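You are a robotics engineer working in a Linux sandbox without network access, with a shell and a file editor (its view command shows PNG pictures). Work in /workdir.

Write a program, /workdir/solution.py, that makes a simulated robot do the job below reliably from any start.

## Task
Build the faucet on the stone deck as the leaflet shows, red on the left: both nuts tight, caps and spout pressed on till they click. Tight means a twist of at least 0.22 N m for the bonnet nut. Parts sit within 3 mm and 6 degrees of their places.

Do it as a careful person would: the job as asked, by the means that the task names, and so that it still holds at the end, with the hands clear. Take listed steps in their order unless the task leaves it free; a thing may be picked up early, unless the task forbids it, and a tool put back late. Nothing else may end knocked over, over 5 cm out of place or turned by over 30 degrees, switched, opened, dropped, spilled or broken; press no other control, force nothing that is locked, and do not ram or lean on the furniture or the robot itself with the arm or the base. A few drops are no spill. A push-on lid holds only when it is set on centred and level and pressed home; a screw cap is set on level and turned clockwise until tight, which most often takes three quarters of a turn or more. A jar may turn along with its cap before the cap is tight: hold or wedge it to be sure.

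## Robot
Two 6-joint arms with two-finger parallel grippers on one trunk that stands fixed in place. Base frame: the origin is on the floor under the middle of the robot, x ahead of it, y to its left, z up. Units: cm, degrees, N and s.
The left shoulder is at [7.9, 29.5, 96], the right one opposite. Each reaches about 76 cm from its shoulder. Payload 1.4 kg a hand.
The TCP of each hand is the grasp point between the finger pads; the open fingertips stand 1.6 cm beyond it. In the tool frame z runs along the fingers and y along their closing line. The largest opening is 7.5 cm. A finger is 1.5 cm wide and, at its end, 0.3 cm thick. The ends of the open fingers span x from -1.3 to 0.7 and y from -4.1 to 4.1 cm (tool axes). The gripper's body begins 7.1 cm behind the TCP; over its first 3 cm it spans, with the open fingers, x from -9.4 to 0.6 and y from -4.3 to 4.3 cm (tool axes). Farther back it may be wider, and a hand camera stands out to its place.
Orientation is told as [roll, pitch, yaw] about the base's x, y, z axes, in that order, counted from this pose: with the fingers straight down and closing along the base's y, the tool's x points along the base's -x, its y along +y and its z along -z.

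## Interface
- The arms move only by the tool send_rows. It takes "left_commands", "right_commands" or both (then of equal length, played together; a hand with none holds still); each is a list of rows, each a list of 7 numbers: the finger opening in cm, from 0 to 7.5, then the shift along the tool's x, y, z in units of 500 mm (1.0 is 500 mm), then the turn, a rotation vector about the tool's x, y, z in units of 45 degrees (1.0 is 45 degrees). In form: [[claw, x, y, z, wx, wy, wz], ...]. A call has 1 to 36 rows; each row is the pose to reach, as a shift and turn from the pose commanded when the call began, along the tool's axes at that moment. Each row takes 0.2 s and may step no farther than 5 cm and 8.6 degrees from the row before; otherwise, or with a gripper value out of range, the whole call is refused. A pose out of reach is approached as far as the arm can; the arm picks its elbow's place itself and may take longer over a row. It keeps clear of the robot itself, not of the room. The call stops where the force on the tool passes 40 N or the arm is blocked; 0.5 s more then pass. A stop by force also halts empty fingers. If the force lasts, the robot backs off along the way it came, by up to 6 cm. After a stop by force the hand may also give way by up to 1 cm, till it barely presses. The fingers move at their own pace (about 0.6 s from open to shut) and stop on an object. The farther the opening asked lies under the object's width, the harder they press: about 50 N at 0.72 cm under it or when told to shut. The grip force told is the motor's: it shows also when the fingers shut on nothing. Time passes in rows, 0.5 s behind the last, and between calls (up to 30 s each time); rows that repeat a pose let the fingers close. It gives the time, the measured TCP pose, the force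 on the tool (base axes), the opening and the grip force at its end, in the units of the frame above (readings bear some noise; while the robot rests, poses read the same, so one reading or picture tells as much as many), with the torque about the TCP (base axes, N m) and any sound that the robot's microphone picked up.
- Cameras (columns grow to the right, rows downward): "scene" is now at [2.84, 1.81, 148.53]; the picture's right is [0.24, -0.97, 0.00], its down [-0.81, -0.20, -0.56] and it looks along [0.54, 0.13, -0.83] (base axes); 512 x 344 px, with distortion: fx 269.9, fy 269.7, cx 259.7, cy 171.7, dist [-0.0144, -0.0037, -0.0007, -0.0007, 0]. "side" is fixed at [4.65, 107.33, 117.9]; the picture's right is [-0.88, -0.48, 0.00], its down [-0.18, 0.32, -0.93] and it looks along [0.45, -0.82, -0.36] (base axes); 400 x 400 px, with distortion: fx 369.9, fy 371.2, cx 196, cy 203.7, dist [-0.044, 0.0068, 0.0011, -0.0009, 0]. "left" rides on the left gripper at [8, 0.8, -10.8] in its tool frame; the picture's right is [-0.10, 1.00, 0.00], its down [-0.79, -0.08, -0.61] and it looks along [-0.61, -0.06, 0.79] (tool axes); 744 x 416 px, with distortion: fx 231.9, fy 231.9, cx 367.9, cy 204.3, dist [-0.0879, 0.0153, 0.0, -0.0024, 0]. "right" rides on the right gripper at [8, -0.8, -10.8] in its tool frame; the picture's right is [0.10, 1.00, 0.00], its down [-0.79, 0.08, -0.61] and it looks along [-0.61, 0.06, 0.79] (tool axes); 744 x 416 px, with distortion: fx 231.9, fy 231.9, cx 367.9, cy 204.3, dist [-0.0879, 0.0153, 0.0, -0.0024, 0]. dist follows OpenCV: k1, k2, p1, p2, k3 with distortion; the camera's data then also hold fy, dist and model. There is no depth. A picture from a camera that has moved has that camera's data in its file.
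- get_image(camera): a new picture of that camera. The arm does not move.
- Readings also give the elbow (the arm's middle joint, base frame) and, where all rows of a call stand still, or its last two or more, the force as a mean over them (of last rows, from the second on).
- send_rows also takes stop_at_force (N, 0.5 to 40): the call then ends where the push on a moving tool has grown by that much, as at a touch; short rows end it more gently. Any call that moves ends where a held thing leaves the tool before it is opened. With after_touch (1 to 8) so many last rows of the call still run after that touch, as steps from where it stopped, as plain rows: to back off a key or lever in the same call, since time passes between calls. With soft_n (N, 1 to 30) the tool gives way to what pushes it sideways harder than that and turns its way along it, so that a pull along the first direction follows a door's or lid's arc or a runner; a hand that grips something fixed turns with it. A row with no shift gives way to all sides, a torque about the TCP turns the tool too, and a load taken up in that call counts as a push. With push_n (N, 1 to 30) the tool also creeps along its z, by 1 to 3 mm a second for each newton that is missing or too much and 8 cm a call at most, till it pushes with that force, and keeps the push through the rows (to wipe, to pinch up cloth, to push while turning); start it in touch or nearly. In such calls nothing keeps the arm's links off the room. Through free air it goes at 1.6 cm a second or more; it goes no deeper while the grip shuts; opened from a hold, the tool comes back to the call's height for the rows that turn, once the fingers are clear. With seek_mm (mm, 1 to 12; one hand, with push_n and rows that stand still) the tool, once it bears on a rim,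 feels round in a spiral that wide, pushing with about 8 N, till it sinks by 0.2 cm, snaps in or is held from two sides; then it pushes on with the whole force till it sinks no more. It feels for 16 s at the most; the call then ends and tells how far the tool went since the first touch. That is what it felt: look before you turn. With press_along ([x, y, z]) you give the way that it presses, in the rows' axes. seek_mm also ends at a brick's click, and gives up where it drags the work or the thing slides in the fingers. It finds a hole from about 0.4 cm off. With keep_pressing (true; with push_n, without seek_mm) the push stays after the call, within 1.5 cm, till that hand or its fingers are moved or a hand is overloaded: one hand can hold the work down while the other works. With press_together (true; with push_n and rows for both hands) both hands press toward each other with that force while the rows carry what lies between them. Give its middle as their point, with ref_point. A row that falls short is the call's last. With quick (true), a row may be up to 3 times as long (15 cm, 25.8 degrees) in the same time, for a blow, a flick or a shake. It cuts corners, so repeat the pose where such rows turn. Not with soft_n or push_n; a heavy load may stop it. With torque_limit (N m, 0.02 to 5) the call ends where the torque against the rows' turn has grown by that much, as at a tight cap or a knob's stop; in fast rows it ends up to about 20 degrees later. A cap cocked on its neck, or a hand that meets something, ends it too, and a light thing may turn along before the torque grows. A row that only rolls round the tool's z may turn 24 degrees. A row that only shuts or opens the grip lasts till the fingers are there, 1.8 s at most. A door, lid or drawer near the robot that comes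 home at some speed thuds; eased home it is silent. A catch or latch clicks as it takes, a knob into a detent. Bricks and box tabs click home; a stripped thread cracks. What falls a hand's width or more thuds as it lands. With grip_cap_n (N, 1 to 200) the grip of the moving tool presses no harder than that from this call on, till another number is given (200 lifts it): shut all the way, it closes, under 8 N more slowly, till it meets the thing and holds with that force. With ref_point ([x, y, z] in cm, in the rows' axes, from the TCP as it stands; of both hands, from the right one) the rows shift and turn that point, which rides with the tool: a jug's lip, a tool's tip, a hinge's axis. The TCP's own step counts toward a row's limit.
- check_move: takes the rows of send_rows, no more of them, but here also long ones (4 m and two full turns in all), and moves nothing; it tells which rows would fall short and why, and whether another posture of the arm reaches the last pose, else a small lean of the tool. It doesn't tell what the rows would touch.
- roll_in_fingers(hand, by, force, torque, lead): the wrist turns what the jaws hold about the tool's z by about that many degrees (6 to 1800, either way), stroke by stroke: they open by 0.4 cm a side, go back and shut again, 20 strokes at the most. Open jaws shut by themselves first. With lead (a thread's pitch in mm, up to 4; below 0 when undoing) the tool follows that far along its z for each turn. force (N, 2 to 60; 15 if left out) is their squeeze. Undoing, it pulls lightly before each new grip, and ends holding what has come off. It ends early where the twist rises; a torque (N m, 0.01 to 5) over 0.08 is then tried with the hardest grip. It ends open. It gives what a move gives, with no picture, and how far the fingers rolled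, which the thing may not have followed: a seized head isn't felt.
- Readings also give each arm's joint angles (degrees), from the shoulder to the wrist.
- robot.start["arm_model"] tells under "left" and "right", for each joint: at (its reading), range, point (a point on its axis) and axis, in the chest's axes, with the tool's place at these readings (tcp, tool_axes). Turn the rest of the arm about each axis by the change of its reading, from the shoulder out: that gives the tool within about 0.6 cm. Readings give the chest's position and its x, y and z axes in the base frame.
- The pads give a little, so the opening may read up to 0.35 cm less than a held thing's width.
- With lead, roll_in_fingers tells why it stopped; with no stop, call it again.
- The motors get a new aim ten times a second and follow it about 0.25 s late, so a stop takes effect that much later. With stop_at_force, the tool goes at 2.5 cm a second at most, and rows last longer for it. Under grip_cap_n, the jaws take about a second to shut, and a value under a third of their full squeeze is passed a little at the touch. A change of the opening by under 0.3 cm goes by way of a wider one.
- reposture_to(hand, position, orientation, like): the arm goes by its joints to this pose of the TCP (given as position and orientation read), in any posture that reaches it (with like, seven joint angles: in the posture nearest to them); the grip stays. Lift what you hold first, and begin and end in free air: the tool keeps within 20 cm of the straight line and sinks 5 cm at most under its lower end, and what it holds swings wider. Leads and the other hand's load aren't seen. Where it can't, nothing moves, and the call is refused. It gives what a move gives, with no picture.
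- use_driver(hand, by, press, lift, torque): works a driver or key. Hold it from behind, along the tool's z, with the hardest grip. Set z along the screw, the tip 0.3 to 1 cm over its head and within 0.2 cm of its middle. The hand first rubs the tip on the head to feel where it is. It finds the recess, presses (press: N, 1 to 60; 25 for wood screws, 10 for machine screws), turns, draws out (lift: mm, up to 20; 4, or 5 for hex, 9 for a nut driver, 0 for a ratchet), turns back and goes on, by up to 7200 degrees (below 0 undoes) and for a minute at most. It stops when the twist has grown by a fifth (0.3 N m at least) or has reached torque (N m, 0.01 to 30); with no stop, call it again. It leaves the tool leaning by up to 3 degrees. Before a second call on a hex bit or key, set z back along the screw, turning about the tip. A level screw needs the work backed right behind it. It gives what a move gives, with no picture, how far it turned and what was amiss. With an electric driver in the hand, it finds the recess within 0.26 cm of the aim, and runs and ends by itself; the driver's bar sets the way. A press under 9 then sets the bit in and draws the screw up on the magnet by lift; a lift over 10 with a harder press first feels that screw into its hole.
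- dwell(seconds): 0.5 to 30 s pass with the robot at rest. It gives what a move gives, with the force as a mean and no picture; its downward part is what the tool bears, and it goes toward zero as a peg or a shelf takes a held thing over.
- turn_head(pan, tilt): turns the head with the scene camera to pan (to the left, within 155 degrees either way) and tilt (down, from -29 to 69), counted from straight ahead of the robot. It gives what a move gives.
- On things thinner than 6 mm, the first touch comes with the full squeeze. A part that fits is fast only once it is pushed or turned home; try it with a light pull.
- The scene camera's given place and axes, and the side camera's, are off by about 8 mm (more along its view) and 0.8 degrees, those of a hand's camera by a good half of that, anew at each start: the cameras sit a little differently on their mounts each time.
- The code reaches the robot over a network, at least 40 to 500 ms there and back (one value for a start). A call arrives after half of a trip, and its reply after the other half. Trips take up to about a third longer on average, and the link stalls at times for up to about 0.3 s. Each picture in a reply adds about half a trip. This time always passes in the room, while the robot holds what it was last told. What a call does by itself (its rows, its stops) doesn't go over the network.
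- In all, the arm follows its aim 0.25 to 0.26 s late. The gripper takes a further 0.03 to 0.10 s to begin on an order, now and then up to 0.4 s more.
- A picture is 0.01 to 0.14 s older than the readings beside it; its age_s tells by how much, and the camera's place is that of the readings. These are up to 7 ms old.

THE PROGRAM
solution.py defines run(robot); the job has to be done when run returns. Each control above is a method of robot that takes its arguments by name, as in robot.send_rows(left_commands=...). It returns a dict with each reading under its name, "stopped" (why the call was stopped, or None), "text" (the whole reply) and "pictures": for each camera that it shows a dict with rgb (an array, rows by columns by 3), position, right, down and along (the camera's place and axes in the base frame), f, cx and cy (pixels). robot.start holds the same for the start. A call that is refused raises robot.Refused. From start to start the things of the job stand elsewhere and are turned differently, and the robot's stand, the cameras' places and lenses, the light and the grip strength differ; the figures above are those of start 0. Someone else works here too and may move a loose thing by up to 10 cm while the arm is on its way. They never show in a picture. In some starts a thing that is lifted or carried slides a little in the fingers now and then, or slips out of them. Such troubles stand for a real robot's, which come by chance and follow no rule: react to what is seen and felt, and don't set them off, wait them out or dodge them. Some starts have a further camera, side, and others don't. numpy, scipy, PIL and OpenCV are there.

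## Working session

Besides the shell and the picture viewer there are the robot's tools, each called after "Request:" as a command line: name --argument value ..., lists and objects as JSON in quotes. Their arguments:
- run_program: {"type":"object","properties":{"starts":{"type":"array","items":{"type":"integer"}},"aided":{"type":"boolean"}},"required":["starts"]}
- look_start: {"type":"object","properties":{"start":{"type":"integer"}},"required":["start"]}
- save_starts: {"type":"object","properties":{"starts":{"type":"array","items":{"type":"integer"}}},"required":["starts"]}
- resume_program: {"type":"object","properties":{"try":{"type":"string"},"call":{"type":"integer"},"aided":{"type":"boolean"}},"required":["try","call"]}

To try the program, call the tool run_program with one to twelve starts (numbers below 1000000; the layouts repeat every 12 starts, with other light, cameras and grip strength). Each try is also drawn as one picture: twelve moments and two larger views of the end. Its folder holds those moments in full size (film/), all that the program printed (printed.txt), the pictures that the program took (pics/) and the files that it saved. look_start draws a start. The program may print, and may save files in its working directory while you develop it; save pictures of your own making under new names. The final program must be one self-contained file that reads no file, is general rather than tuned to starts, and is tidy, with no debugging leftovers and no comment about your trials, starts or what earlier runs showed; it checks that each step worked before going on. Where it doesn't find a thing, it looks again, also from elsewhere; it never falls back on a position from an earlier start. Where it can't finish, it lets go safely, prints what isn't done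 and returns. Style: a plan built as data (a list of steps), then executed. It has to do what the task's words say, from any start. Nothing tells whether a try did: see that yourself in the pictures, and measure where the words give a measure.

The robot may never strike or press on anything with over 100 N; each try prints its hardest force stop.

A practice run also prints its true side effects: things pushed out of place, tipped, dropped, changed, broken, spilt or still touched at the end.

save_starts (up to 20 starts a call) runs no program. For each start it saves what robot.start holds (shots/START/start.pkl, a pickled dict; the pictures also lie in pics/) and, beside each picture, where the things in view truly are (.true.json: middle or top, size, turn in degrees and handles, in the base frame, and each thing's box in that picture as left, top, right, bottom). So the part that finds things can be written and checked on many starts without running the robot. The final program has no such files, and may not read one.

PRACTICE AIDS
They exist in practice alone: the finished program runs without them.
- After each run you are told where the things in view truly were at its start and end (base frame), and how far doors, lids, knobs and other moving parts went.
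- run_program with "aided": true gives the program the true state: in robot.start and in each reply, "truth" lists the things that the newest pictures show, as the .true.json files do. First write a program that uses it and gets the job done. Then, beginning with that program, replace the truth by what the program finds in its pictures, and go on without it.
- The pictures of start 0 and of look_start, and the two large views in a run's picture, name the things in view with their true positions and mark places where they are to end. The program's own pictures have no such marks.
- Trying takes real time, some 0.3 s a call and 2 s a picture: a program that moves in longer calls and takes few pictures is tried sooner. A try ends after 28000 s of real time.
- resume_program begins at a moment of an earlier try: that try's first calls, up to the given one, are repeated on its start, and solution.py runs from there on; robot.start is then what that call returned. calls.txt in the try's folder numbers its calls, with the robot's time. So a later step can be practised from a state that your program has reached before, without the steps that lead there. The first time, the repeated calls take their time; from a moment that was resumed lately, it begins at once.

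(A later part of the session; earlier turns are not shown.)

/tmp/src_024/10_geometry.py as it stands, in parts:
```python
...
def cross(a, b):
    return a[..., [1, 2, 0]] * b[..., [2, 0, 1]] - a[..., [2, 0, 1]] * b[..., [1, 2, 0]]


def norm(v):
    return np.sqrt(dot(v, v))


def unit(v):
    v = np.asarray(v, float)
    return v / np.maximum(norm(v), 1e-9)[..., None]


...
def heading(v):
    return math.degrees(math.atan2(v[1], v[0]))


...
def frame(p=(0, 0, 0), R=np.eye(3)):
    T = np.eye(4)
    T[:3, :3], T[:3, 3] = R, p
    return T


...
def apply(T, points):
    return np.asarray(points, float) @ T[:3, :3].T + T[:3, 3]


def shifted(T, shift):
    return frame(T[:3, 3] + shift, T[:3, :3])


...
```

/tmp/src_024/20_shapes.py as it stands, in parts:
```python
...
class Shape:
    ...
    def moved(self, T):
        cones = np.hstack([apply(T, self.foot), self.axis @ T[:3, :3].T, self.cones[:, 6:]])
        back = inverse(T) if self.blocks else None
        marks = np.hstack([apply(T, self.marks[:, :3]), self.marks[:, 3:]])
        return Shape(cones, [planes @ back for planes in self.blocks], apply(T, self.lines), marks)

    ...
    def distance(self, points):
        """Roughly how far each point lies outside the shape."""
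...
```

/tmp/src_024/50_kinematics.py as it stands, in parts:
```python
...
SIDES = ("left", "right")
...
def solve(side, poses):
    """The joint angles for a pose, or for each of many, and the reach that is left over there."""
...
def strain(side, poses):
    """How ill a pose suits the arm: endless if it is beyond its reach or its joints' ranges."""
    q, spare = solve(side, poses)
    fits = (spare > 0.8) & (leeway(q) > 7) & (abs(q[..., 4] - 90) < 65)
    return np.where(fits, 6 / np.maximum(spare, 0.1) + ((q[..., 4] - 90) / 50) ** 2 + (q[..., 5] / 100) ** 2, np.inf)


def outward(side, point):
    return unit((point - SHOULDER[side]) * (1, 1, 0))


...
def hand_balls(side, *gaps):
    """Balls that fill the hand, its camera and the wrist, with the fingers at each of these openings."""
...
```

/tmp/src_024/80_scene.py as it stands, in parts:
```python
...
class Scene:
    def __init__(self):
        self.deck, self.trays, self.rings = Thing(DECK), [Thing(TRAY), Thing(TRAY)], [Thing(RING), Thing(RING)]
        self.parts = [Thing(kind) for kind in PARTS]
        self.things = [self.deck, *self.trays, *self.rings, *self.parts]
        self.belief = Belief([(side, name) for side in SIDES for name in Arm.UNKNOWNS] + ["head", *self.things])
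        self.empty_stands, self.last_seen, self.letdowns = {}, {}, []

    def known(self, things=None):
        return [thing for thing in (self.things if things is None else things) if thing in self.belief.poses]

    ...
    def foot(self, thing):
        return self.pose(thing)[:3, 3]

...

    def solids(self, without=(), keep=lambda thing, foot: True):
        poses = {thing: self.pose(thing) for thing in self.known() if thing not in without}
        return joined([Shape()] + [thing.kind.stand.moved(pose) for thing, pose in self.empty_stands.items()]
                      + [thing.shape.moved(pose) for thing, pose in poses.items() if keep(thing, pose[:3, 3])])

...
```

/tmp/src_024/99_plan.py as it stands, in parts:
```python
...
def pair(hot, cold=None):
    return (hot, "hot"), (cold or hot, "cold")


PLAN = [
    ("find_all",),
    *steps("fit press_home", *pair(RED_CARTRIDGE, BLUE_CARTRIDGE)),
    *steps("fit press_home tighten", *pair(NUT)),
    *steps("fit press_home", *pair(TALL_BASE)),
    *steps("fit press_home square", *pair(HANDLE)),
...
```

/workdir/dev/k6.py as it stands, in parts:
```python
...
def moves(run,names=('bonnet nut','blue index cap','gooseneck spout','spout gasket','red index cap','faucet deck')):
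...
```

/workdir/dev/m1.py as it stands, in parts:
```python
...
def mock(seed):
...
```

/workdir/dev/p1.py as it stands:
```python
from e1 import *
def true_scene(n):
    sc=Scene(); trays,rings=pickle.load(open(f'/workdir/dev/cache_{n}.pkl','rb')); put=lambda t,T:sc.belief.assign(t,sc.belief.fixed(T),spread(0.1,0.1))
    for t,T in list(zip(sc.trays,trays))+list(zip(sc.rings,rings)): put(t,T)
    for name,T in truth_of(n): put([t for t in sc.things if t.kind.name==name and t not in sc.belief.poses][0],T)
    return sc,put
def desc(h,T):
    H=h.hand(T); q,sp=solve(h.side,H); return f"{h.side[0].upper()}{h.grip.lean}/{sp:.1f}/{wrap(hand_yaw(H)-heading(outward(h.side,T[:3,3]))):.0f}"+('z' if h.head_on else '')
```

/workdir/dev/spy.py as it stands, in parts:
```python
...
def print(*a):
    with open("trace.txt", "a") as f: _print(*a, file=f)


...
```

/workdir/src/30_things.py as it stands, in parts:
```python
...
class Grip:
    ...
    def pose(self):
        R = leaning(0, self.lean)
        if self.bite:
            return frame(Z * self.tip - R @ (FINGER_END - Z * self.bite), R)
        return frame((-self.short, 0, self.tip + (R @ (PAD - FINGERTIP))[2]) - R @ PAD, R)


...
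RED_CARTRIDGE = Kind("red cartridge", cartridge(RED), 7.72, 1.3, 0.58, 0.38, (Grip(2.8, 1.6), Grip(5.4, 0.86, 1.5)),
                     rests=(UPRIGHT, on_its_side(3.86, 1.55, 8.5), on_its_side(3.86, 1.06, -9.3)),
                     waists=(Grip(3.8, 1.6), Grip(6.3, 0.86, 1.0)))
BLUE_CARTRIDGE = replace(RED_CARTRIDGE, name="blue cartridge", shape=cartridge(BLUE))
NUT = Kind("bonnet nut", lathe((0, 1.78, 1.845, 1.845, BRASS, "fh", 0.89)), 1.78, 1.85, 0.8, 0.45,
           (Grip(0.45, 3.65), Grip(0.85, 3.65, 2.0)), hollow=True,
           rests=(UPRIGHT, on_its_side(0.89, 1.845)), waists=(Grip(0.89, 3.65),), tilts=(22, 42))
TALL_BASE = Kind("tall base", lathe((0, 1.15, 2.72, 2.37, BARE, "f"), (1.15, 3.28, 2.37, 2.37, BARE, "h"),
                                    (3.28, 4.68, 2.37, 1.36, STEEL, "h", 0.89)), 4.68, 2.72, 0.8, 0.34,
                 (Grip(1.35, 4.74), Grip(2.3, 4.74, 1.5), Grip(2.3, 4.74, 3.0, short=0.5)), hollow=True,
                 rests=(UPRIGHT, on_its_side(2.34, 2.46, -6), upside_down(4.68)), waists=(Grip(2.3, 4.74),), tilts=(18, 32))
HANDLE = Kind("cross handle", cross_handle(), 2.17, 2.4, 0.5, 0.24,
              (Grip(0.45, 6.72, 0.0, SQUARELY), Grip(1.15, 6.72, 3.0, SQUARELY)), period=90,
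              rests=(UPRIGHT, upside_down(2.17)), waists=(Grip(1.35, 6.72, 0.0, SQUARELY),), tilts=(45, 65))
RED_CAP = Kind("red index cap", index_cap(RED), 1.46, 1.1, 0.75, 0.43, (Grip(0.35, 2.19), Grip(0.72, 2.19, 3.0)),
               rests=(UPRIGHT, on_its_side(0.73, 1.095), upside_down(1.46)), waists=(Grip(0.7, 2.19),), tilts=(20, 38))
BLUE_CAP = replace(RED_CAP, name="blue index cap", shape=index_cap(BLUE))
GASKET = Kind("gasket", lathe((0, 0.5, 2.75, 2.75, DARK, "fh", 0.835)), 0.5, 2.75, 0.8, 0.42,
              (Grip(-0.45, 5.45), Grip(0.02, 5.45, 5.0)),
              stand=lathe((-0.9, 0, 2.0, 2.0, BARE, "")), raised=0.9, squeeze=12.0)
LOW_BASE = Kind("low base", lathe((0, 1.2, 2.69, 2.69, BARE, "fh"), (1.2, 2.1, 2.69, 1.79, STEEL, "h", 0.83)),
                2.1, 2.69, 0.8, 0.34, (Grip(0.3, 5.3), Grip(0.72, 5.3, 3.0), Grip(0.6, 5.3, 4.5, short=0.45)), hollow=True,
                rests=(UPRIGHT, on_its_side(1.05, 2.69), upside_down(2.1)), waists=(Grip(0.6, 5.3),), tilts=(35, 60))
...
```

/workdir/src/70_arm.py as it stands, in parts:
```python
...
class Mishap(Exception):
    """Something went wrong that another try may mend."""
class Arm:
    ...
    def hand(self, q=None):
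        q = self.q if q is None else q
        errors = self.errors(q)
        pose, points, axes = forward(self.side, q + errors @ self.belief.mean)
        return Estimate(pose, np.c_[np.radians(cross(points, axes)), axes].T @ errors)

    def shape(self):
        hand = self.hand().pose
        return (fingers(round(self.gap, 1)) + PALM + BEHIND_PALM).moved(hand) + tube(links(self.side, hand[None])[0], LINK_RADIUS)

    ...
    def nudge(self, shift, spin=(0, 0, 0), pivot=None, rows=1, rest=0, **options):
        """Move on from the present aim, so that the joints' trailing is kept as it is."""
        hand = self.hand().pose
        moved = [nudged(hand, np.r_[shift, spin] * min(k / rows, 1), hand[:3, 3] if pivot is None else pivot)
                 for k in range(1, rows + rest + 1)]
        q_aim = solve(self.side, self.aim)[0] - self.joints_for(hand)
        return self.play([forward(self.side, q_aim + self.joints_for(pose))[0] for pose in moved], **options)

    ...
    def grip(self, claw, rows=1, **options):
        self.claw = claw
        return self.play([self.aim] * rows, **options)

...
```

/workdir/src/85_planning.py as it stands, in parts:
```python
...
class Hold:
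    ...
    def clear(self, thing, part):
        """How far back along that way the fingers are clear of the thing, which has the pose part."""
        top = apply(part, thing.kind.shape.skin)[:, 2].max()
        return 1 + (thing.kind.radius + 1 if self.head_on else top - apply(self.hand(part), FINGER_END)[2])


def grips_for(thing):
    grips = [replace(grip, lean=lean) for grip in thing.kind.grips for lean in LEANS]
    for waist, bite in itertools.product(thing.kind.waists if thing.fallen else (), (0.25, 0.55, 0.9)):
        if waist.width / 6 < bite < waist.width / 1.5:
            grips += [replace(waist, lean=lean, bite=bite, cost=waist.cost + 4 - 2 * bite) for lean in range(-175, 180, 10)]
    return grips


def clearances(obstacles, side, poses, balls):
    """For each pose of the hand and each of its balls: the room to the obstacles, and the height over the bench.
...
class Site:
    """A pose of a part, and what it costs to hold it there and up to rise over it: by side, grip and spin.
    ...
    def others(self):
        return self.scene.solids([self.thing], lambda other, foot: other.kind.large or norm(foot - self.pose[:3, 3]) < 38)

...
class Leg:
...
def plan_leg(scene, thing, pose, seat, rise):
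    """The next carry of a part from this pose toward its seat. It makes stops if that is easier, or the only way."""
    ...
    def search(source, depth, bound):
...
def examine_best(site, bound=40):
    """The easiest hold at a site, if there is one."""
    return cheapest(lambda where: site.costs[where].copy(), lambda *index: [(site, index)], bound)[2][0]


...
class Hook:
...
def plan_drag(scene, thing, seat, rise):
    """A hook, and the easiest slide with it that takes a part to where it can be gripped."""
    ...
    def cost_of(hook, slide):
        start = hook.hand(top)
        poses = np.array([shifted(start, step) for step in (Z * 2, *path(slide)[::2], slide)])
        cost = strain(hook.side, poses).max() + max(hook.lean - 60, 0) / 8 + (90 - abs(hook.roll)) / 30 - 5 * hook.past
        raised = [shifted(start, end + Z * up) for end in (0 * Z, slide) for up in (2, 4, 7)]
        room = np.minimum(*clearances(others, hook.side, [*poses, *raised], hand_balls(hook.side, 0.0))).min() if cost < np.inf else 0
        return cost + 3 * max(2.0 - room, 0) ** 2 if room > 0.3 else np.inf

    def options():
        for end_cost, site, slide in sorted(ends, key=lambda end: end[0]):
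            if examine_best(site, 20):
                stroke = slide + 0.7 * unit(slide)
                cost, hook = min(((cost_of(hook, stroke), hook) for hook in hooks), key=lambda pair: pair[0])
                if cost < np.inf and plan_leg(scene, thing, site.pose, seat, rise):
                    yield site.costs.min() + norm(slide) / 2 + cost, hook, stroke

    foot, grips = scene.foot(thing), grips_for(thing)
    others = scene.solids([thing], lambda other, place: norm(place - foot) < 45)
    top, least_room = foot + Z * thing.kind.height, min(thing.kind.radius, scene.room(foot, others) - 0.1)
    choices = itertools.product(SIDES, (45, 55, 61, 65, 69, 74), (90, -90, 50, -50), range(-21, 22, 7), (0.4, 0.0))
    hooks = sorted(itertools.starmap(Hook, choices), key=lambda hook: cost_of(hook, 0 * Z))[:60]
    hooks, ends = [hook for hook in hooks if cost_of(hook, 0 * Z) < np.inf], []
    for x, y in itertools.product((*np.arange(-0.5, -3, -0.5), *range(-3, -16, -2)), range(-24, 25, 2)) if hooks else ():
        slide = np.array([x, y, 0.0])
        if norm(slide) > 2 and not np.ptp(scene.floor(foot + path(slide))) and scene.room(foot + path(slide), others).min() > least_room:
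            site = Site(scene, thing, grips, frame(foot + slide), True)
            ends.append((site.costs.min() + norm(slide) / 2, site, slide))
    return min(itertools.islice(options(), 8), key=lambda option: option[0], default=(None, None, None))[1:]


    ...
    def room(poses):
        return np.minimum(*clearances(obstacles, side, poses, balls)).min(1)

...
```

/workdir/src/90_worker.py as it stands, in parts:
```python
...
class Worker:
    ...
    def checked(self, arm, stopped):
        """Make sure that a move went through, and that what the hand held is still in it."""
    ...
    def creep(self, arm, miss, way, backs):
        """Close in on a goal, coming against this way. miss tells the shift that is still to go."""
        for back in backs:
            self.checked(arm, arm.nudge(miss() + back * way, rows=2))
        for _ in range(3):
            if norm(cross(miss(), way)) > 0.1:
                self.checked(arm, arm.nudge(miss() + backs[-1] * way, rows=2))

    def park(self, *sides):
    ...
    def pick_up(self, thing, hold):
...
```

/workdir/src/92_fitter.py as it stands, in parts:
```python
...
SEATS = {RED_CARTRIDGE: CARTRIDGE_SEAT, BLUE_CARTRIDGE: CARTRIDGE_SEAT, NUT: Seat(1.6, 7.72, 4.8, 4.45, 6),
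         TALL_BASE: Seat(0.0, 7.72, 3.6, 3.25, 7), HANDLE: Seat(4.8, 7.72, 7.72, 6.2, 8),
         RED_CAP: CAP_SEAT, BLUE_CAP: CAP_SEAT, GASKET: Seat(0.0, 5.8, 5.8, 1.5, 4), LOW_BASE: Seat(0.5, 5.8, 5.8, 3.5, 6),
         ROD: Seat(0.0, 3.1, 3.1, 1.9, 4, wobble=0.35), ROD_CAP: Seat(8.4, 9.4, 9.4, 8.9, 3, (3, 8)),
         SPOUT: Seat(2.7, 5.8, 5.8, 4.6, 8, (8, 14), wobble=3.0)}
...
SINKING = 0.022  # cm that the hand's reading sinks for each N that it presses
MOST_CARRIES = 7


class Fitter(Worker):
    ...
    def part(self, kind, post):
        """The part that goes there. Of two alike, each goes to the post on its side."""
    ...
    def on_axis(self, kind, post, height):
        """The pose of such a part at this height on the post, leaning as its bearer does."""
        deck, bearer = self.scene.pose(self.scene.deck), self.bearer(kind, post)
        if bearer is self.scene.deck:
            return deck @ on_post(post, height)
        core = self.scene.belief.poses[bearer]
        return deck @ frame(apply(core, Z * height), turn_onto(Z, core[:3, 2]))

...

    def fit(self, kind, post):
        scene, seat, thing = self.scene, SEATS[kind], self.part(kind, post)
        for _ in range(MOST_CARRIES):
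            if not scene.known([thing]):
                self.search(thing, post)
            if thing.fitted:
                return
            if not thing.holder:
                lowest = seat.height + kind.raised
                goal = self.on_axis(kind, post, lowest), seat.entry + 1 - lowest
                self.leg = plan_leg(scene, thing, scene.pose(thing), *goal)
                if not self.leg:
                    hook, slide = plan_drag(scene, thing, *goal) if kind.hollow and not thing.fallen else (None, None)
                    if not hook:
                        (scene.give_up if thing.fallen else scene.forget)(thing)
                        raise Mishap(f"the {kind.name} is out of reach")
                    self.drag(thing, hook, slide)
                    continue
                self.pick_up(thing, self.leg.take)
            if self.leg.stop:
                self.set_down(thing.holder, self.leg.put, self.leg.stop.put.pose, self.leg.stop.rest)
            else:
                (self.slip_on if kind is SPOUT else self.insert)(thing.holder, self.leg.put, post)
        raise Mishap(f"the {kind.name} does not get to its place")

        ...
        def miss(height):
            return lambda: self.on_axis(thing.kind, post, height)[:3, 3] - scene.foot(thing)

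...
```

```bash
cd /workdir; cut -c1-200 runs/025_start37/trace.txt
```

```text
STEP 13 fit tall base cold call 298 t 0 cpu 1
  drag tall base at [75.76 -4.02 73.9 ] Hook(side='right', lean=65, roll=90, aside=-7, past=0.4) [-2.49 -2.49  0.  ]
    look[303] eh:T.95 tb:T.79 err [ 0.04 -0.02 -0.03] tilt 0/1
    look[305] tb:T.82 err [ 0.1  -0.02 -0.07] tilt 0/1
    crept in 3, miss [ 0.02 -0.06  0.09]
    press[309] 2  F [-4.2 -1.4  4.6] gap 0.0 foot 
  searched[312] tall base: truth [([61.0, 24.8, 82.9], 0), ([73.9, -8.0, 76.3], 0)] (array([73.95, -5.75, 73.95]), '', 'err [ 0.09 -0.03  0.09] tilt 0/0')
  approach tall base at [73.95 -5.75 73.95] right lean 60 tip 2.3 off 3 spare 1.1
    look[320] d:T.66/.67 t:T.48/.41 tb:T.79 err [0.14 0.1  0.01] tilt 0/0
    look[322] tb:T.40/.41 err [ 0.2   0.1  -0.01] tilt 0/0
    crept in 4, miss [ 0.06 -0.04  0.09]
    shut gap 4.6 force 51.8
    look[329] tb:T.48/.47 err [0.17 0.09 0.16] tilt 1/0 deckpos [ 12.1  -22.59] foot -3.5
  insert right lean 60 tip 2.3 off -2 spare 7.8
    look[332] d:T.75/.76 bc:T.70 bn:T.95 tb:T.52/.52 err [0.09 0.05 0.04] tilt 3/3 deckpos [ -1.51 -10.63] foot 9.7
    look[334] d:T.75/.76 bc:T.66 bn:T.98 tb:T.52/.52 err [ 0.15  0.14 -0.03] tilt 2/2 deckpos [ -1.42 -10.43] foot 9.1
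    crept in 6, miss [-0.47 -0.28 -0.73]
    look[341] d:T.74/.74 bc:T.72 bn:T.95 tb:T.52/.53 err [ 0.13  0.08 -0.04] tilt 1/1 deckpos [-0.73 -9.91] foot 8.7
    crept in 6, miss [0.   0.05 0.04]
    press[348] 7  F [-8.7 -6.4  9.2] gap 4.6 foot [-0.82 -9.92 -0.26]
    look[353] d:T.76 bc:T.68 tb:T.39 err [-0.09 -0.02  0.12] tilt 0/1 deckpos [ -0.92 -10.12] foot -0.0
STEP 14 press_home tall base cold call 353 t 779.5 cpu 47
CLICKED []
END [] calls 355 t 789.5 cpu 47
```

```bash
cd /workdir/dev; cat g1.py; python3 g1.py 025_start37 329 349 | cut -c1-200
```

```text
from lib import *
run,a,b=sys.argv[1],int(sys.argv[2]),int(sys.argv[3])
for m in pickle.load(open(f'../runs/{run}/moves.pkl','rb')):
    if a<=m['call']<=b:
        s=m['side']; qa,sa=solve(s,m['aim']); qr,sr=solve(s,m['read'])
        print(m['call'],s[0],m['n'],'aim',m['aim'][:3,3].round(1),'d',(m['read']-m['aim'])[:3,3].round(1),'q',qa.round(0),'dq',(qr-qa).round(1),f'sp {sa:.1f}/{sr:.1f}','F',m['F'],m['gap'],m['o'] or '', (m['stopped'] or '')[:50])
330 r 15 aim [69.4 -9.7 94.9] d [-0.2 -0.  -0.8] q [17. 55. 48. 20. 86. -1.] dq [ 0.  -0.   1.4 -0.9  0.  -0. ] sp 2.3/2.5 F [ 3.3  1.6 -3.4] 4.6  
331 r 12 aim [59.9  3.6 94.9] d [-0.5 -0.2 -1. ] q [32. 45. 66. 12. 93.  4.] dq [-0.   0.3  0.4  1.2 -0.4 -0.6] sp 5.2/5.3 F [ 8.5  4.9 -2. ] 4.6  
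333 r 9 aim [59.9  3.7 93.1] d [-0.3 -0.1 -0.1] q [33. 46. 69.  8. 93.  4.] dq [-0.   0.  -0.9  2.4 -0.5 -0.6] sp 5.8/5.7 F [ 0.4 -0.1  1.5] 4.6  
335 r 2 aim [60.3  3.9 92.6] d [-0.6 -0.3 -0.4] q [32. 47. 68.  8. 93.  4.] dq [-0.  -0.4  0.5  1.7 -0.5 -0.6] sp 5.6/5.7 F [1.5 0.2 1.6] 4.6  
336 r 2 aim [60.5  4.  92.6] d [-0.3 -0.2 -0.2] q [32. 48. 66.  8. 93.  4.] dq [-0.1 -0.3  0.4  1.  -0.4 -0.6] sp 5.4/5.4 F [-9.1 -6.1 -1.7] 4.6  
337 r 2 aim [60.2  4.  92.1] d [-0.5 -0.3 -0.7] q [33. 47. 68.  7. 93.  4.] dq [-0.1  0.1  0.1  1.7 -0.4 -0.6] sp 5.8/5.8 F [4.7 2.2 1.3] 4.6  
338 r 2 aim [60.4  4.  92.6] d [-0.2 -0.1 -0.3] q [33. 47. 67.  8. 93.  4.] dq [-0.1 -0.   0.2  0.5 -0.5 -0.6] sp 5.5/5.5 F [-6.9 -5.1 -2.3] 4.6  
339 r 2 aim [60.1  3.8 92.1] d [-0.5 -0.2 -1. ] q [33. 47. 70.  6. 93.  4.] dq [-0.   0.5 -0.1  1.7 -0.5 -0.7] sp 6.0/6.0 F [10.2  6.5 -1.3] 4.6  
340 r 2 aim [60.4  4.  92.9] d [-0.1  0.  -0.3] q [32. 47. 67.  8. 93.  4.] dq [-0.   0.1  0.4 -0.3 -0.5 -0.6] sp 5.4/5.5 F [-3. -2. -3.] 4.6  
342 r 2 aim [60.   3.6 91.5] d [-0.4 -0.3 -0.9] q [32. 47. 71.  5. 93.  4.] dq [-0.1  0.6 -0.5  2.1 -0.4 -0.6] sp 6.3/6.2 F [ 8.4  6.1 -1. ] 4.6  
343 r 2 aim [60.4  4.  91.5] d [-0.3 -0.2 -0.2] q [32. 48. 69.  6. 93.  4.] dq [-0.  -0.3  0.4  0.8 -0.4 -0.6] sp 5.8/5.9 F [-9.1 -6.1 -1. ] 4.6  
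344 r 2 aim [60.3  3.8 90. ] d [-0.4 -0.2 -0.2] q [32. 48. 71.  3. 93.  4.] dq [-0.  -0.1 -0.4  2.1 -0.3 -0.5] sp 6.4/6.3 F [ 0.6 -0.2  1.8] 4.6  
345 r 2 aim [60.3  3.9 89.3] d [-0.3 -0.2 -0.2] q [32. 49. 72.  2. 93.  4.] dq [-0.1  0.  -0.6  2.  -0.4 -0.6] sp 6.5/6.3 F [-0.1 -0.7  2.1] 4.6  
346 r 2 aim [60.2  3.8 88.6] d [-0.4 -0.2 -0.3] q [32. 49. 73.  0. 93.  4.] dq [-0.  -0.2 -0.1  1.8 -0.4 -0.6] sp 6.7/6.7 F [-0.3 -1.   1.9] 4.6  
347 r 2 aim [60.3  3.9 87.9] d [-0.4 -0.2 -0.3] q [32. 50. 73. -1. 93.  4.] dq [-0.  -0.2  0.   1.6 -0.3 -0.5] sp 6.8/6.8 F [-3.2 -2.2  1.8] 4.6  
348 r 19 aim [60.3  3.9 87.9] d [-0.3  0.1 -4.4] q [32. 50. 73. -1. 93.  4.] dq [ 0.2  4.   2.6 -5.9 -0.1 -0.3] sp 6.8/7.3 F [-8.7 -6.4  9.2] 4.6 {'push_n': 7, 'press_along': [0.8427604551791888, 0.00
```

```bash
cd /workdir/dev; grep -h "crept in" ../runs/024_start*/trace.txt | python3 -c "
import sys,re,numpy as np
v=np.array([[float(x) for x in re.findall(r'-?\d+\.?\d*',l)[:4]] for l in sys.stdin]); lat=np.hypot(v[:,1],v[:,2])
print(len(v),'lateral miss pct',np.percentile(lat,[50,80,90,95,99,100]).round(2),'n>0.12',(lat>0.12).sum(),'z pct',np.percentile(v[:,3],[0,1,5,50,95,99,100]).round(2))"
cat > r3.py <<'EOF'
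from lib import *
import glob
rows=[]
for f in glob.glob('../runs/024_start*/moves.pkl')+glob.glob('../runs/025_start*/moves.pkl'):
    mv=pickle.load(open(f,'rb'))
    for a,b in zip(mv,mv[1:]):
        if b['n']==2 and not b['o'] and a['side']==b['side'] and not a['o'] and not b['lost']:
            da=(b['aim']-a['aim'])[:3,3]; dr=(b['read']-a['read'])[:3,3]; out=outward(b['side'],b['aim'][:3,3])
            rows.append((da@out,dr@out,da[2],dr[2],solve(b['side'],b['aim'])[1],norm(da)))
r=np.array(rows)
for name,m in (('lateral corr',(abs(r[:,2])<0.25)&(abs(r[:,0])>0.1)),('descending',(r[:,2]<-0.25)&(abs(r[:,0])>0.1)),('rising',(r[:,2]>0.25)&(abs(r[:,0])>0.1))):
    for lo,hi in ((0,4),(4,8),(8,30)):
        k=m&(r[:,4]>lo)&(r[:,4]<=hi)
        if k.sum(): print(name,lo,hi,k.sum(),'ratio pct',np.percentile(r[k,1]/r[k,0],[10,30,50,70,90]).round(2))
EOF
python3 r3.py
```

```text
274 lateral miss pct [0.06 0.08 0.09 0.11 0.31 0.5 ] n>0.12 13 z pct [-0.29 -0.21 -0.15  0.02  0.18  0.28  0.57]
lateral corr 0 4 5 ratio pct [0.07 1.5  1.66 2.12 2.59]
lateral corr 4 8 44 ratio pct [0.09 0.82 1.22 1.6  2.12]
lateral corr 8 30 144 ratio pct [0.32 0.73 0.98 1.23 1.81]
descending 0 4 31 ratio pct [0.5  0.92 1.28 1.59 2.15]
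descending 4 8 86 ratio pct [0.33 0.57 0.81 1.14 1.78]
descending 8 30 223 ratio pct [0.24 0.54 0.74 0.98 1.45]
rising 0 4 4 ratio pct [1.53 1.72 1.78 1.9  2.45]
rising 4 8 10 ratio pct [1.79 2.1  2.28 2.64 3.13]
rising 8 30 10 ratio pct [1.05 1.67 2.09 2.24 2.79]
```

```bash
cd /workdir && python3 - <<'EOF'
def sub(path, old, new):
    s = open(path).read(); assert s.count(old) == 1, (path, old, s.count(old))
    open(path, 'w').write(s.replace(old, new))
sub('src/90_worker.py', '''        for _ in range(3):
            if norm(cross(miss(), way)) > 0.1:
                self.checked(arm, arm.nudge(miss() + backs[-1] * way, rows=2))
''', '''        for share in (0.9, 0.7, 0.5, 0.5):
            if norm(cross(miss(), way)) > 0.1:
                self.checked(arm, arm.nudge(share * (miss() + backs[-1] * way), rows=2))
''')
EOF
dev/build.sh dev/spy.py; cd dev; cat m1.py | head -60
```

```text
2494 solution.py
from p1 import *
class Mock:
    class Refused(Exception): pass
    def __init__(s,n):
        s.start=pickle.load(open(f'/workdir/shots/{n}/start.pkl','rb')); s.r=dict(s.start); s.t=0; s.calls=0; s.pics=0; s.turned=0; s.minspare=9; s.room=(9,)
    def send_rows(s,left_commands=None,right_commands=None,**o):
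        side='left' if left_commands else 'right'; rows=left_commands or right_commands; arm=s.w.arms[side]; prev=np.eye(4); s.calls+=1
        assert 1<=len(rows)<=36
        for r in rows:
            T=frame(np.array(r[1:4])*50,turn(np.array(r[4:])*45)); st=step_between(prev,T,prev[:3,3]); prev=T
            assert norm(st[:3])<=5 and norm(st[3:])<=8.6,st
            q,sp=solve(side,arm.aim@T); s.minspare=min(s.minspare,sp)
            assert ((q>JOINT_RANGE[:,0])&(q<JOINT_RANGE[:,1])).all(),q
        P=arm.aim@T; text=''; stopped=None; th=s.w.held(arm)
        if 'push_n' in o and s.w.holds and not (th and s.w.leg.stop):
            if th: P=shifted(P,Z*(SEATS[th.kind].height+th.kind.raised-s.w.on_deck(th)[0]))
            text='heard: snap'*(o['push_n']>7.5 and (not th or bool(SEATS[th.kind].click_forces)) and s.clicky)
        s.r[side+'_ft_torque']=[0,0,0]
        if 'torque_limit' in o:
            s.turned+=1
            if s.turned%9==0 and o['torque_limit']<0.2: s.r[side+'_ft_torque']=[0,0,0.7]
        s.r[side+'_position']=P[:3,3]; s.r[side+'_orientation']=Rotation.from_matrix(P[:3,:3]@FINGERS_DOWN).as_euler('xyz',degrees=True)
        s.r[side+'_finger_gap']=rows[-1][0] or (s.w.holds[arm].grip.width-0.1 if arm in s.w.holds else 0); s.t+=0.2*len(rows)+0.8
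        return dict(s.r,text=text,stopped=stopped,time=s.t)
    def reposture_to(s,**k): s.t+=1; s.calls+=1; return dict(s.r,text='')
def look(self,arm,*things):
    self.robot.pics+=1
Worker.look=look; Worker.study=lambda *a:None; Scene.calibrate=lambda *a:None
def forget(self,thing): self.last_seen[thing]=self.foot(thing); self.kept=self.pose(thing); thing.holder=None; del self.belief.poses[thing]
Scene.forget=forget
def search(self,thing,post): self.scene.belief.assign(thing,self.scene.belief.fixed(self.scene.kept),spread(.1,.1))
Fitter.search=search
LOG=[]
def wrapm(cls,name,f):
    old=getattr(cls,name); setattr(cls,name,lambda self,*a:(LOG.append(f(self,*a)),old(self,*a))[1])
ab=lambda t:''.join(w[0] for w in t.kind.name.split())
wrapm(Worker,'drag',lambda w,t,h,s:f'{ab(t)} drag {h.side[0]}{h.lean}/{h.roll}/{h.past} {s[:2].round()}')
wrapm(Worker,'set_down',lambda w,a,h,p,r:f'{ab(w.held(a))} relay({w.leg.cost:.0f})')
wrapm(Fitter,'swing',lambda *a:'') if 0 else 0
_pw=plan_watch
def pw(o,wa,side,points):
    r=_pw(o,wa,side,points); e=[points[0]-(p@CAMERA_MOUNT[side])[:3,3] for p in r]; LOG.append('watch '+side[0]+' '+' '.join(f'{norm(v):.0f}@{heading(v):.0f}/{np.degrees(np.arcsin(-v[2]/norm(v))):.0f}' for v in e)); return r
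import lib; lib.plan_watch=pw
wrapm(Fitter,'slip_on',lambda w,a,h,p:f'spout {h.grip.tip} {desc(h,w.on_axis(SPOUT,p,2.7))}')
def mock(seed):
    n=seed%12; rb=Mock(n); f=Fitter(rb); rb.w=f; sc,put=true_scene(n); t0=time.process_time(); rng=np.random.default_rng(seed); k=seed>=12
    G=upright(k*rng.normal(0,1,3)*(.6,.6,0),k*rng.normal(0,1.0)); own=lambda:upright(k*rng.normal(0,1,3)*(.15,.15,.07),k*rng.normal(0,1))
    for a,b in zip(sc.things,f.scene.things):
        if sc.known([a]): f.scene.belief.assign(b,f.scene.belief.fixed(G@sc.pose(a)@own()),spread(0.1,0.1))
    for pan,los in ROUNDS:
        for side in SIDES:
            for b,r,l in los[side]: f.travel(f.employ(side),within_reach(side,polar(side,b,r,98,l)))
    for step in PLAN[1:]+[("stand_clear",)]:
        rb.clicky=len(step)>1 and bool(SEATS[step[1]].click_forces)
        if not carry_out(f,step):
            print("FAILED",step[0]); break
    print(seed,n,f'calls {rb.calls} pics {rb.pics} t {rb.t:.0f} cpu {time.process_time()-t0:.0f} minspare {rb.minspare:.2f}','; '.join(LOG),flush=True); LOG.clear(); return f
if __name__=='__main__':
    for n in map(int,sys.argv[1:]): mock(n)
```

```bash
cd /workdir/dev; (timeout 550 python3 m1.py 18 19 20 > /tmp/m_a.txt 2>&1 &); timeout 550 python3 m1.py 21 22 23 > /tmp/m_b.txt 2>&1; sleep 5; cat /tmp/m_a.txt /tmp/m_b.txt | cut -c1-300
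```

```text
18 6 calls 517 pics 125 t 1166 cpu 19 minspare 1.58 spout 8.8 R56/5.0/-40; watch l 28@-28/7 24@-86/18
19 7 calls 522 pics 125 t 1172 cpu 22 minspare 2.03 spout 10.6 R78/5.4/-44; watch l 32@-32/14 23@-80/19
20 8 calls 521 pics 126 t 1153 cpu 21 minspare 1.60 spout 10.6 R71/5.6/-46; watch l 33@-24/23 24@-77/19
21 9 calls 538 pics 129 t 1231 cpu 20 minspare 0.93 wrc relay(11); spout 10.6 R78/3.6/-28; watch l 34@-16/6 28@-68/16
22 10 calls 538 pics 130 t 1174 cpu 21 minspare 2.03 wrc relay(6); spout 10.6 R71/5.4/-40; watch l 31@-20/25 22@-78/20
```

```bash
cd /workdir/dev; cat > r4.py <<'EOF'
from m1 import *
import lib
def timed(name):
    old=getattr(lib,name)
    def f(*a):
        t=time.process_time(); r=old(*a); dt=time.process_time()-t
        if dt>3 or name=='plan_drag': print(name,a[1].kind.name,a[0].foot(a[1]),f'{dt:.0f}s',r if name=='plan_drag' else r and round(r.cost,1),flush=True)
        return r
    setattr(lib,name,f)
timed('plan_drag'); timed('plan_leg')
mock(int(sys.argv[1]))
EOF
timeout 200 python3 r4.py 23 2>&1 | cut -c1-200 | head -40
```

```text
plan_drag tall base [72.14 10.67 73.97] 80s (None, None)
fit tall base cold: the tall base is out of reach
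plan_drag tall base [72.14 10.67 73.97] 79s (None, None)
```

```bash
cd /workdir/dev; cat > r5.py <<'EOF'
from m1 import *
import lib
class Stop_(Exception): pass
def grab(scene,thing,seat,rise):
    lib.GRAB=(scene,thing,seat,rise); raise Stop_
def capture(seed):
    old=lib.plan_drag; lib.plan_drag=grab
    try: mock(seed); return None
    except Stop_: return lib.GRAB
    finally: lib.plan_drag=old
if __name__=='__main__':
    sc,th,seat,rise=capture(int(sys.argv[1])); foot=sc.foot(th); others=sc.solids([th]); top=foot+Z*th.kind.height; grips=grips_for(th)
    for t in sc.known():
        if norm(sc.foot(t)-foot)<25: print(t.kind.name,sc.foot(t),round(heading(sc.pose(t)[:3,0])),end='; ')
    print()
    for x in (0,-1,-2,-3,-4,-5,-7):
        row=[]
        for y in range(-12,25,4):
            s=Site(sc,th,grips,frame(foot+(x,y,0)),True); h=examine_best(s,20) if sc.room(foot+(x,y,0),others)>2.6 else 0
            row.append('   x   ' if h==0 else f'{s.costs.min():4.0f}{h.side[0]}{h.grip.lean}' if h else '   -   ')
        print(f'{x:3}',*row)
    for side in SIDES:
      balls=hand_balls(side,0.0)
      for slide in ((0,0,0),(-2,0,0),(-3.7,0,0),(-4,4,0)):
        res=[]; slide=np.array(slide)
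        for hk in itertools.starmap(Hook,itertools.product([side],(35,40,45,50,55,61,65,69,74),(90,-90,50,-50),range(-35,36,7),(0.4,0))):
            poses=np.array([shifted(hk.hand(top),st) for st in (Z*2,0*Z,slide/2,slide)]); st=strain(side,poses).max()
            if st<np.inf:
                allp=np.array([*poses]+[shifted(poses[i],Z*up) for i in (1,3) for up in (2,4,7)])
                r=np.minimum(*clearances(others,side,allp,balls)); k=np.unravel_index(r.argmin(),r.shape)
                p=apply(allp[k[0]],balls[k[1],:3]); near=min([t for t in sc.known() if t is not th],key=lambda t:t.shape.moved(sc.pose(t)).distance(p[None])[0])
                res.append((r.min(),st,hk,near.kind.name,k[0],balls[k[1],:3].round(0)))
        res.sort(key=lambda r:-r[0]); print(side,slide)
        for r,s,h,n,k,b in res[:4]: print(f'  room {r:.1f} strain {s:.1f} lean {h.lean} roll {h.roll} aside {h.aside} past {h.past} {n} pose {k} ball {b}')
EOF
timeout 400 python3 r5.py 23 2>&1 | cut -c1-250 | head -60
```

```text
deck [57.84 12.79 74.06] -5; empty holder [ 64.75 -12.63  74.36] -1; red cartridge [57.68 23.04 80.76] -5; blue cartridge [56.    2.71 80.76] -5; bonnet nut [57.68 23.04 81.96] -5; bonnet nut [56.    2.71 81.96] -5; tall base [57.68 23.04 80.84] -5; 
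  0    -       -       -       -       -       -      19l49    6l52    5l49    x   
 -1    -       -       -       -       -       -       -       6l45    5l45    x   
 -2    -       -       -       -       -       -       -       8l41    6l41    x   
 -3    -       -       -       -       -       -       -      19l36    8l56    x   
 -4    -       -       -       -       -       -       -       -      11l56    x   
 -5    -       -       -       -       -       x       x       x      11l56    x   
 -7    x       x       x       x       x       x       x       x       x       x   
left [0 0 0]
  room 1.1 strain 5.2 lean 45 roll -90 aside -7 past 0.4 deck pose 1 ball [-1.  3. -9.]
  room 1.0 strain 4.2 lean 45 roll -90 aside -7 past 0 deck pose 1 ball [-1.  3. -9.]
  room 0.7 strain 7.4 lean 50 roll 50 aside -35 past 0.4 deck pose 1 ball [-3. -3. -9.]
  room 0.5 strain 4.1 lean 50 roll -90 aside -14 past 0.4 deck pose 1 ball [-6.  3. -9.]
left [-2  0  0]
  room 0.1 strain 4.2 lean 45 roll -90 aside -7 past 0 deck pose 3 ball [-1.  3. -9.]
  room 0.0 strain 5.2 lean 45 roll -90 aside -7 past 0.4 deck pose 3 ball [-1.  3. -9.]
  room -0.1 strain 3.4 lean 50 roll -50 aside 0 past 0.4 deck pose 1 ball [  9.   2. -10.]
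  room -0.1 strain 2.9 lean 50 roll -50 aside 0 past 0 deck pose 1 ball [  9.   2. -10.]
left [-3.7  0.   0. ]
  room -0.2 strain 7.4 lean 50 roll 50 aside -35 past 0.4 deck pose 2 ball [-3. -3. -9.]
  room -0.3 strain 5.4 lean 50 roll 50 aside -35 past 0 deck pose 2 ball [-3. -3. -9.]
  room -0.3 strain 5.2 lean 45 roll -90 aside -7 past 0.4 deck pose 3 ball [-0.  1. -7.]
  room -0.3 strain 4.2 lean 45 roll -90 aside -7 past 0 deck pose 3 ball [-0.  1. -7.]
left [-4  4  0]
  room 0.0 strain 7.4 lean 45 roll 50 aside -21 past 0 deck pose 3 ball [ 0. -1. -3.]
  room 0.0 strain 7.4 lean 50 roll 50 aside -35 past 0.4 deck pose 3 ball [-8. -3. -9.]
  room -0.1 strain 5.4 lean 50 roll 50 aside -35 past 0 deck pose 3 ball [-8. -3. -9.]
  room -0.2 strain 4.2 lean 50 roll 50 aside -28 past 0.4 deck pose 3 ball [-8. -3. -9.]
right [0 0 0]
right [-2  0  0]
right [-3.7  0.   0. ]
right [-4  4  0]
```

```bash
cd /workdir && python3 - <<'EOF'
def sub(path, old, new):
    s = open(path).read(); assert s.count(old) == 1, (path, old, s.count(old))
    open(path, 'w').write(s.replace(old, new))
S='src/80_scene.py'
sub(S, '''        self.empty_stands, self.last_seen, self.letdowns = {}, {}, []
''', '''        self.empty_stands, self.last_seen, self.letdowns = {}, {}, []
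        self.foreseen = {}  # while a later grip is planned: where things will be by then
''')
sub(S, '''    def solids(self, without=(), keep=lambda thing, foot: True):
        poses = {thing: self.pose(thing) for thing in self.known() if thing not in without}
''', '''    def solids(self, without=(), keep=lambda thing, foot: True, later=False):
        poses = {thing: self.foreseen[thing] if later and thing in self.foreseen else self.pose(thing)
                 for thing in self.known() if thing not in without}
''')
P='src/85_planning.py'
sub(P, '''norm(foot - self.pose[:3, 3]) < 38)''', '''norm(foot - self.pose[:3, 3]) < 38, True)''')
sub(P, '''(45, 55, 61, 65, 69, 74), (90, -90, 50, -50), range(-21, 22, 7), (0.4, 0.0))''', '''(38, 45, 50, 55, 61, 65, 69, 74), (90, -90, 50, -50), range(-28, 29, 7), (0.4, 0.0))''')
sub(P, '''            if examine_best(site, 20):
                stroke = slide + 0.7 * unit(slide)
                cost, hook = min(((cost_of(hook, stroke), hook) for hook in hooks), key=lambda pair: pair[0])
                if cost < np.inf and plan_leg(scene, thing, site.pose, seat, rise):
                    yield site.costs.min() + norm(slide) / 2 + cost, hook, stroke
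''', '''            stroke = slide + 0.7 * unit(slide)
            cost, hook = min(((cost_of(hook, stroke), hook) for hook in hooks), key=lambda pair: pair[0])
            if cost < np.inf and examine_best(site, 20) and plan_leg(scene, thing, site.pose, seat, rise):
                yield site.costs.min() + norm(slide) / 2 + cost, hook, stroke
''')
F='src/92_fitter.py'
sub(F, '''    def fit(self, kind, post):
        scene, seat, thing = self.scene, SEATS[kind], self.part(kind, post)
        for _ in range(MOST_CARRIES):
            if not scene.known([thing]):
                self.search(thing, post)
            if thing.fitted:
                return
            if not thing.holder:
                lowest = seat.height + kind.raised
                goal = self.on_axis(kind, post, lowest), seat.entry + 1 - lowest
                self.leg = plan_leg(scene, thing, scene.pose(thing), *goal)
                if not self.leg:
                    hook, slide = plan_drag(scene, thing, *goal) if kind.hollow and not thing.fallen else (None, None)
                    if not hook:
                        (scene.give_up if thing.fallen else scene.forget)(thing)
                        raise Mishap(f"the {kind.name} is out of reach")
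                    self.drag(thing, hook, slide)
                    continue
                self.pick_up(thing, self.leg.take)
''', '''    def next_leg(self, thing, post):
        """The part's next carry, if there is one. One that cannot be gripped where it stands is first slid nearer."""
        scene, kind, seat = self.scene, thing.kind, SEATS[thing.kind]
        for _ in range(MOST_SLIDES + 1):
            lowest = seat.height + kind.raised
            goal = self.on_axis(kind, post, lowest), seat.entry + 1 - lowest
            leg = plan_leg(scene, thing, scene.pose(thing), *goal)
            drag = not leg and kind.hollow and not thing.fallen and plan_drag(scene, thing, *goal)
            if not drag:
                return leg
            self.drag(thing, *drag)
            self.search(thing, post)
        return None

    def draw_near(self):
        """While the deck is bare, slide the parts nearer that would be out of reach when their turn comes."""
        scene = self.scene
        scene.foreseen.clear()
        for kind, post in ORDER:
            thing = self.part(kind, post)
            if not scene.known([thing]):
                self.search(thing, post)
            if kind.hollow:
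                self.next_leg(thing, post)
            scene.foreseen[thing] = self.on_axis(kind, post, SEATS[kind].height)
        scene.foreseen.clear()

    def fit(self, kind, post):
        scene, thing = self.scene, self.part(kind, post)
        for _ in range(MOST_CARRIES):
            if not scene.known([thing]):
                self.search(thing, post)
            if thing.fitted:
                return
            if not thing.holder:
                self.leg = self.next_leg(thing, post)
                if not self.leg:
                    (scene.give_up if thing.fallen else scene.forget)(thing)
                    raise Mishap(f"the {kind.name} is out of reach")
                self.pick_up(thing, self.leg.take)
''')
sub(F, 'MOST_CARRIES = 7\n', '''MOST_CARRIES, MOST_SLIDES = 7, 3
ORDER = [(RED_CARTRIDGE, "hot"), (BLUE_CARTRIDGE, "cold"), (NUT, "hot"), (NUT, "cold"), (TALL_BASE, "hot"), (TALL_BASE, "cold"),
         (HANDLE, "hot"), (HANDLE, "cold"), (RED_CAP, "hot"), (BLUE_CAP, "cold"), (GASKET, "shank"), (LOW_BASE, "shank")]
''')
sub(P, '''    return min(itertools.islice(options(), 8), key=lambda option: option[0], default=(None, None, None))[1:]''', '''    return min(itertools.islice(options(), 8), key=lambda option: option[0], default=())[1:]''')
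sub('src/99_plan.py', '''    ("find_all",),
''', '''    ("find_all",),
    ("draw_near",),
''')
EOF
cd dev; cat > r6.py <<'EOF'
from m1 import *
import lib
def timed(name):
    old=getattr(lib,name)
    def f(*a):
        t=time.process_time(); r=old(*a); dt=time.process_time()-t
        if name=='plan_drag':
            sc,th=a[:2]; s=''
            if r:
                hk,sl=r; top=sc.foot(th)+Z*th.kind.height; poses=np.array([shifted(hk.hand(top),st) for st in (Z*7,Z*4,Z*2,0*Z,sl/4,sl/2,sl*.75,sl,sl+Z*2,sl+Z*4,sl+Z*7)])
                s=f'{hk.side[0]}{hk.lean}/{hk.roll}/{hk.aside}/{hk.past} {sl[:2].round(1)} room {clearances(sc.solids([th]),hk.side,poses,hand_balls(hk.side,0.0))[0].min():.1f}'
            print('  drag',th.kind.name,sc.foot(th)[:2].round(1),f'{dt:.0f}s',s or 'NONE','early' if sc.foreseen else 'late',flush=True)
        return r
    setattr(lib,name,f)
timed('plan_drag'); lib.TRIES=1
import m1
m1.PLAN=PLAN[:int(sys.argv[1])]
for s in sys.argv[2:]: mock(int(s))
EOF
(timeout 550 python3 r6.py 2 13 25 37 49 > /tmp/m_a.txt 2>&1 &); timeout 550 python3 r6.py 2 23 35 47 59 > /tmp/m_b.txt 2>&1; sleep 5; cat /tmp/m_a.txt /tmp/m_b.txt | cut -c1-200
```

```text
  drag tall base [77.1 -8.1] 38s r61/90/-21/0.4 [-2.3 -4.6] room 1.1 early
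13 1 calls 35 pics 2 t 124 cpu 43 minspare 1.42 tb drag r61/90/0.4 [-2. -5.]
  drag tall base [76.1 -9.5] 10s r61/90/-14/0.4 [-2.5 -2.5] room 1.4 early
25 1 calls 35 pics 2 t 121 cpu 14 minspare 2.13 tb drag r61/90/0.4 [-2. -2.]
  drag tall base [77.  -5.7] 22s r65/90/-14/0.4 [-3.  -2.4] room 1.0 early
37 1 calls 36 pics 2 t 125 cpu 26 minspare 1.65 tb drag r65/90/0.4 [-3. -2.]
  drag tall base [76.  -7.6] 18s r61/90/-14/0.4 [-2.5 -2.5] room 1.3 early
49 1 calls 36 pics 2 t 125 cpu 22 minspare 2.13 tb drag r61/90/0.4 [-2. -2.]
  drag tall base [72.1 10.7] 36s l45/-90/-7/0.4 [-0.5 18.7] room 1.0 early
  drag low base [79.3 49. ] 2s NONE early
23 11 calls 37 pics 2 t 135 cpu 43 minspare 1.33 tb drag l45/-90/0.4 [-1. 19.]
  drag tall base [70.3 15.2] 58s l38/-90/-7/0.4 [-2.9  4.6] room 1.0 early
  drag low base [75.6 53.4] 5s l55/-90/14/0.4 [ -3.2 -10.7] room 1.6 early
35 11 calls 46 pics 4 t 155 cpu 71 minspare 1.15 tb drag l38/-90/0.4 [-3.  5.]; lb drag l55/-90/0.4 [ -3. -11.]
  drag tall base [71.4 11.3] 99s l45/-90/-7/0.4 [-0.5 12.7] room 0.9 early
  drag low base [78.6 49.3] 8s NONE early
47 11 calls 37 pics 2 t 135 cpu 113 minspare 1.93 tb drag l45/-90/0.4 [-1. 13.]
  drag tall base [70.5 14.4] 78s l38/-90/0/0.4 [-2.9  4.6] room 0.8 early
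  drag low base [76.5 52.6] 6s l61/90/-21/0.4 [ -2.7 -10.7] room 0.8 early
59 11 calls 48 pics 4 t 163 cpu 91 minspare 1.46 tb drag l38/-90/0.4 [-3.  5.]; lb drag l61/90/0.4 [ -3. -11.]
```

```bash
cd /workdir && python3 - <<'EOF'
def sub(path, old, new):
    s = open(path).read(); assert s.count(old) == 1, (path, old, s.count(old))
    open(path, 'w').write(s.replace(old, new))
sub('src/85_planning.py', 'range(-28, 29, 7), (0.4, 0.0))', 'range(-28, 29, 7), (0.4, 0.0, -0.6, -1.2))')
EOF
cd dev; (timeout 550 python3 r6.py 2 47 12 14 15 16 17 18 19 20 21 22 > /tmp/m_a.txt 2>&1 &); timeout 550 python3 r6.py 99 23 > /tmp/m_b.txt 2>&1; sleep 45; cat /tmp/m_a.txt /tmp/m_b.txt | cut -c1-200
```

```text
  drag tall base [71.4 11.3] 97s l45/-90/-7/0.4 [-0.5 12.7] room 0.9 early
  drag low base [78.6 49.3] 24s l61/-90/7/-0.6 [ -3.1 -14.7] room 0.6 early
47 11 calls 46 pics 4 t 158 cpu 127 minspare 1.35 tb drag l45/-90/0.4 [-1. 13.]; lb drag l61/-90/-0.6 [ -3. -15.]
12 0 calls 25 pics 0 t 100 cpu 3 minspare 2.13 
14 2 calls 25 pics 0 t 98 cpu 4 minspare 2.13 
15 3 calls 25 pics 0 t 99 cpu 4 minspare 2.13 
16 4 calls 25 pics 0 t 97 cpu 5 minspare 2.13 
  drag tall base [72.1 10.7] 56s l45/-90/-7/0.4 [-0.5 14.7] room 0.4 early
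  drag low base [79.3 49. ] 15s l61/-90/14/-0.6 [ -3.2 -12.7] room 0.6 early
  drag low base [76.2 36.3] 3s l50/-90/-7/0.4 [-0.6 -6.7] room 0.9 early
23 11 calls 572 pics 136 t 1298 cpu 100 minspare 0.99 tb drag l45/-90/0.4 [-1. 15.]; lb drag l61/-90/-0.6 [ -3. -13.]; lb drag l50/-90/0.4 [-1. -7.]; wrc relay(10); spout 10.6 R78/3.9/-45; watch l 37@
```

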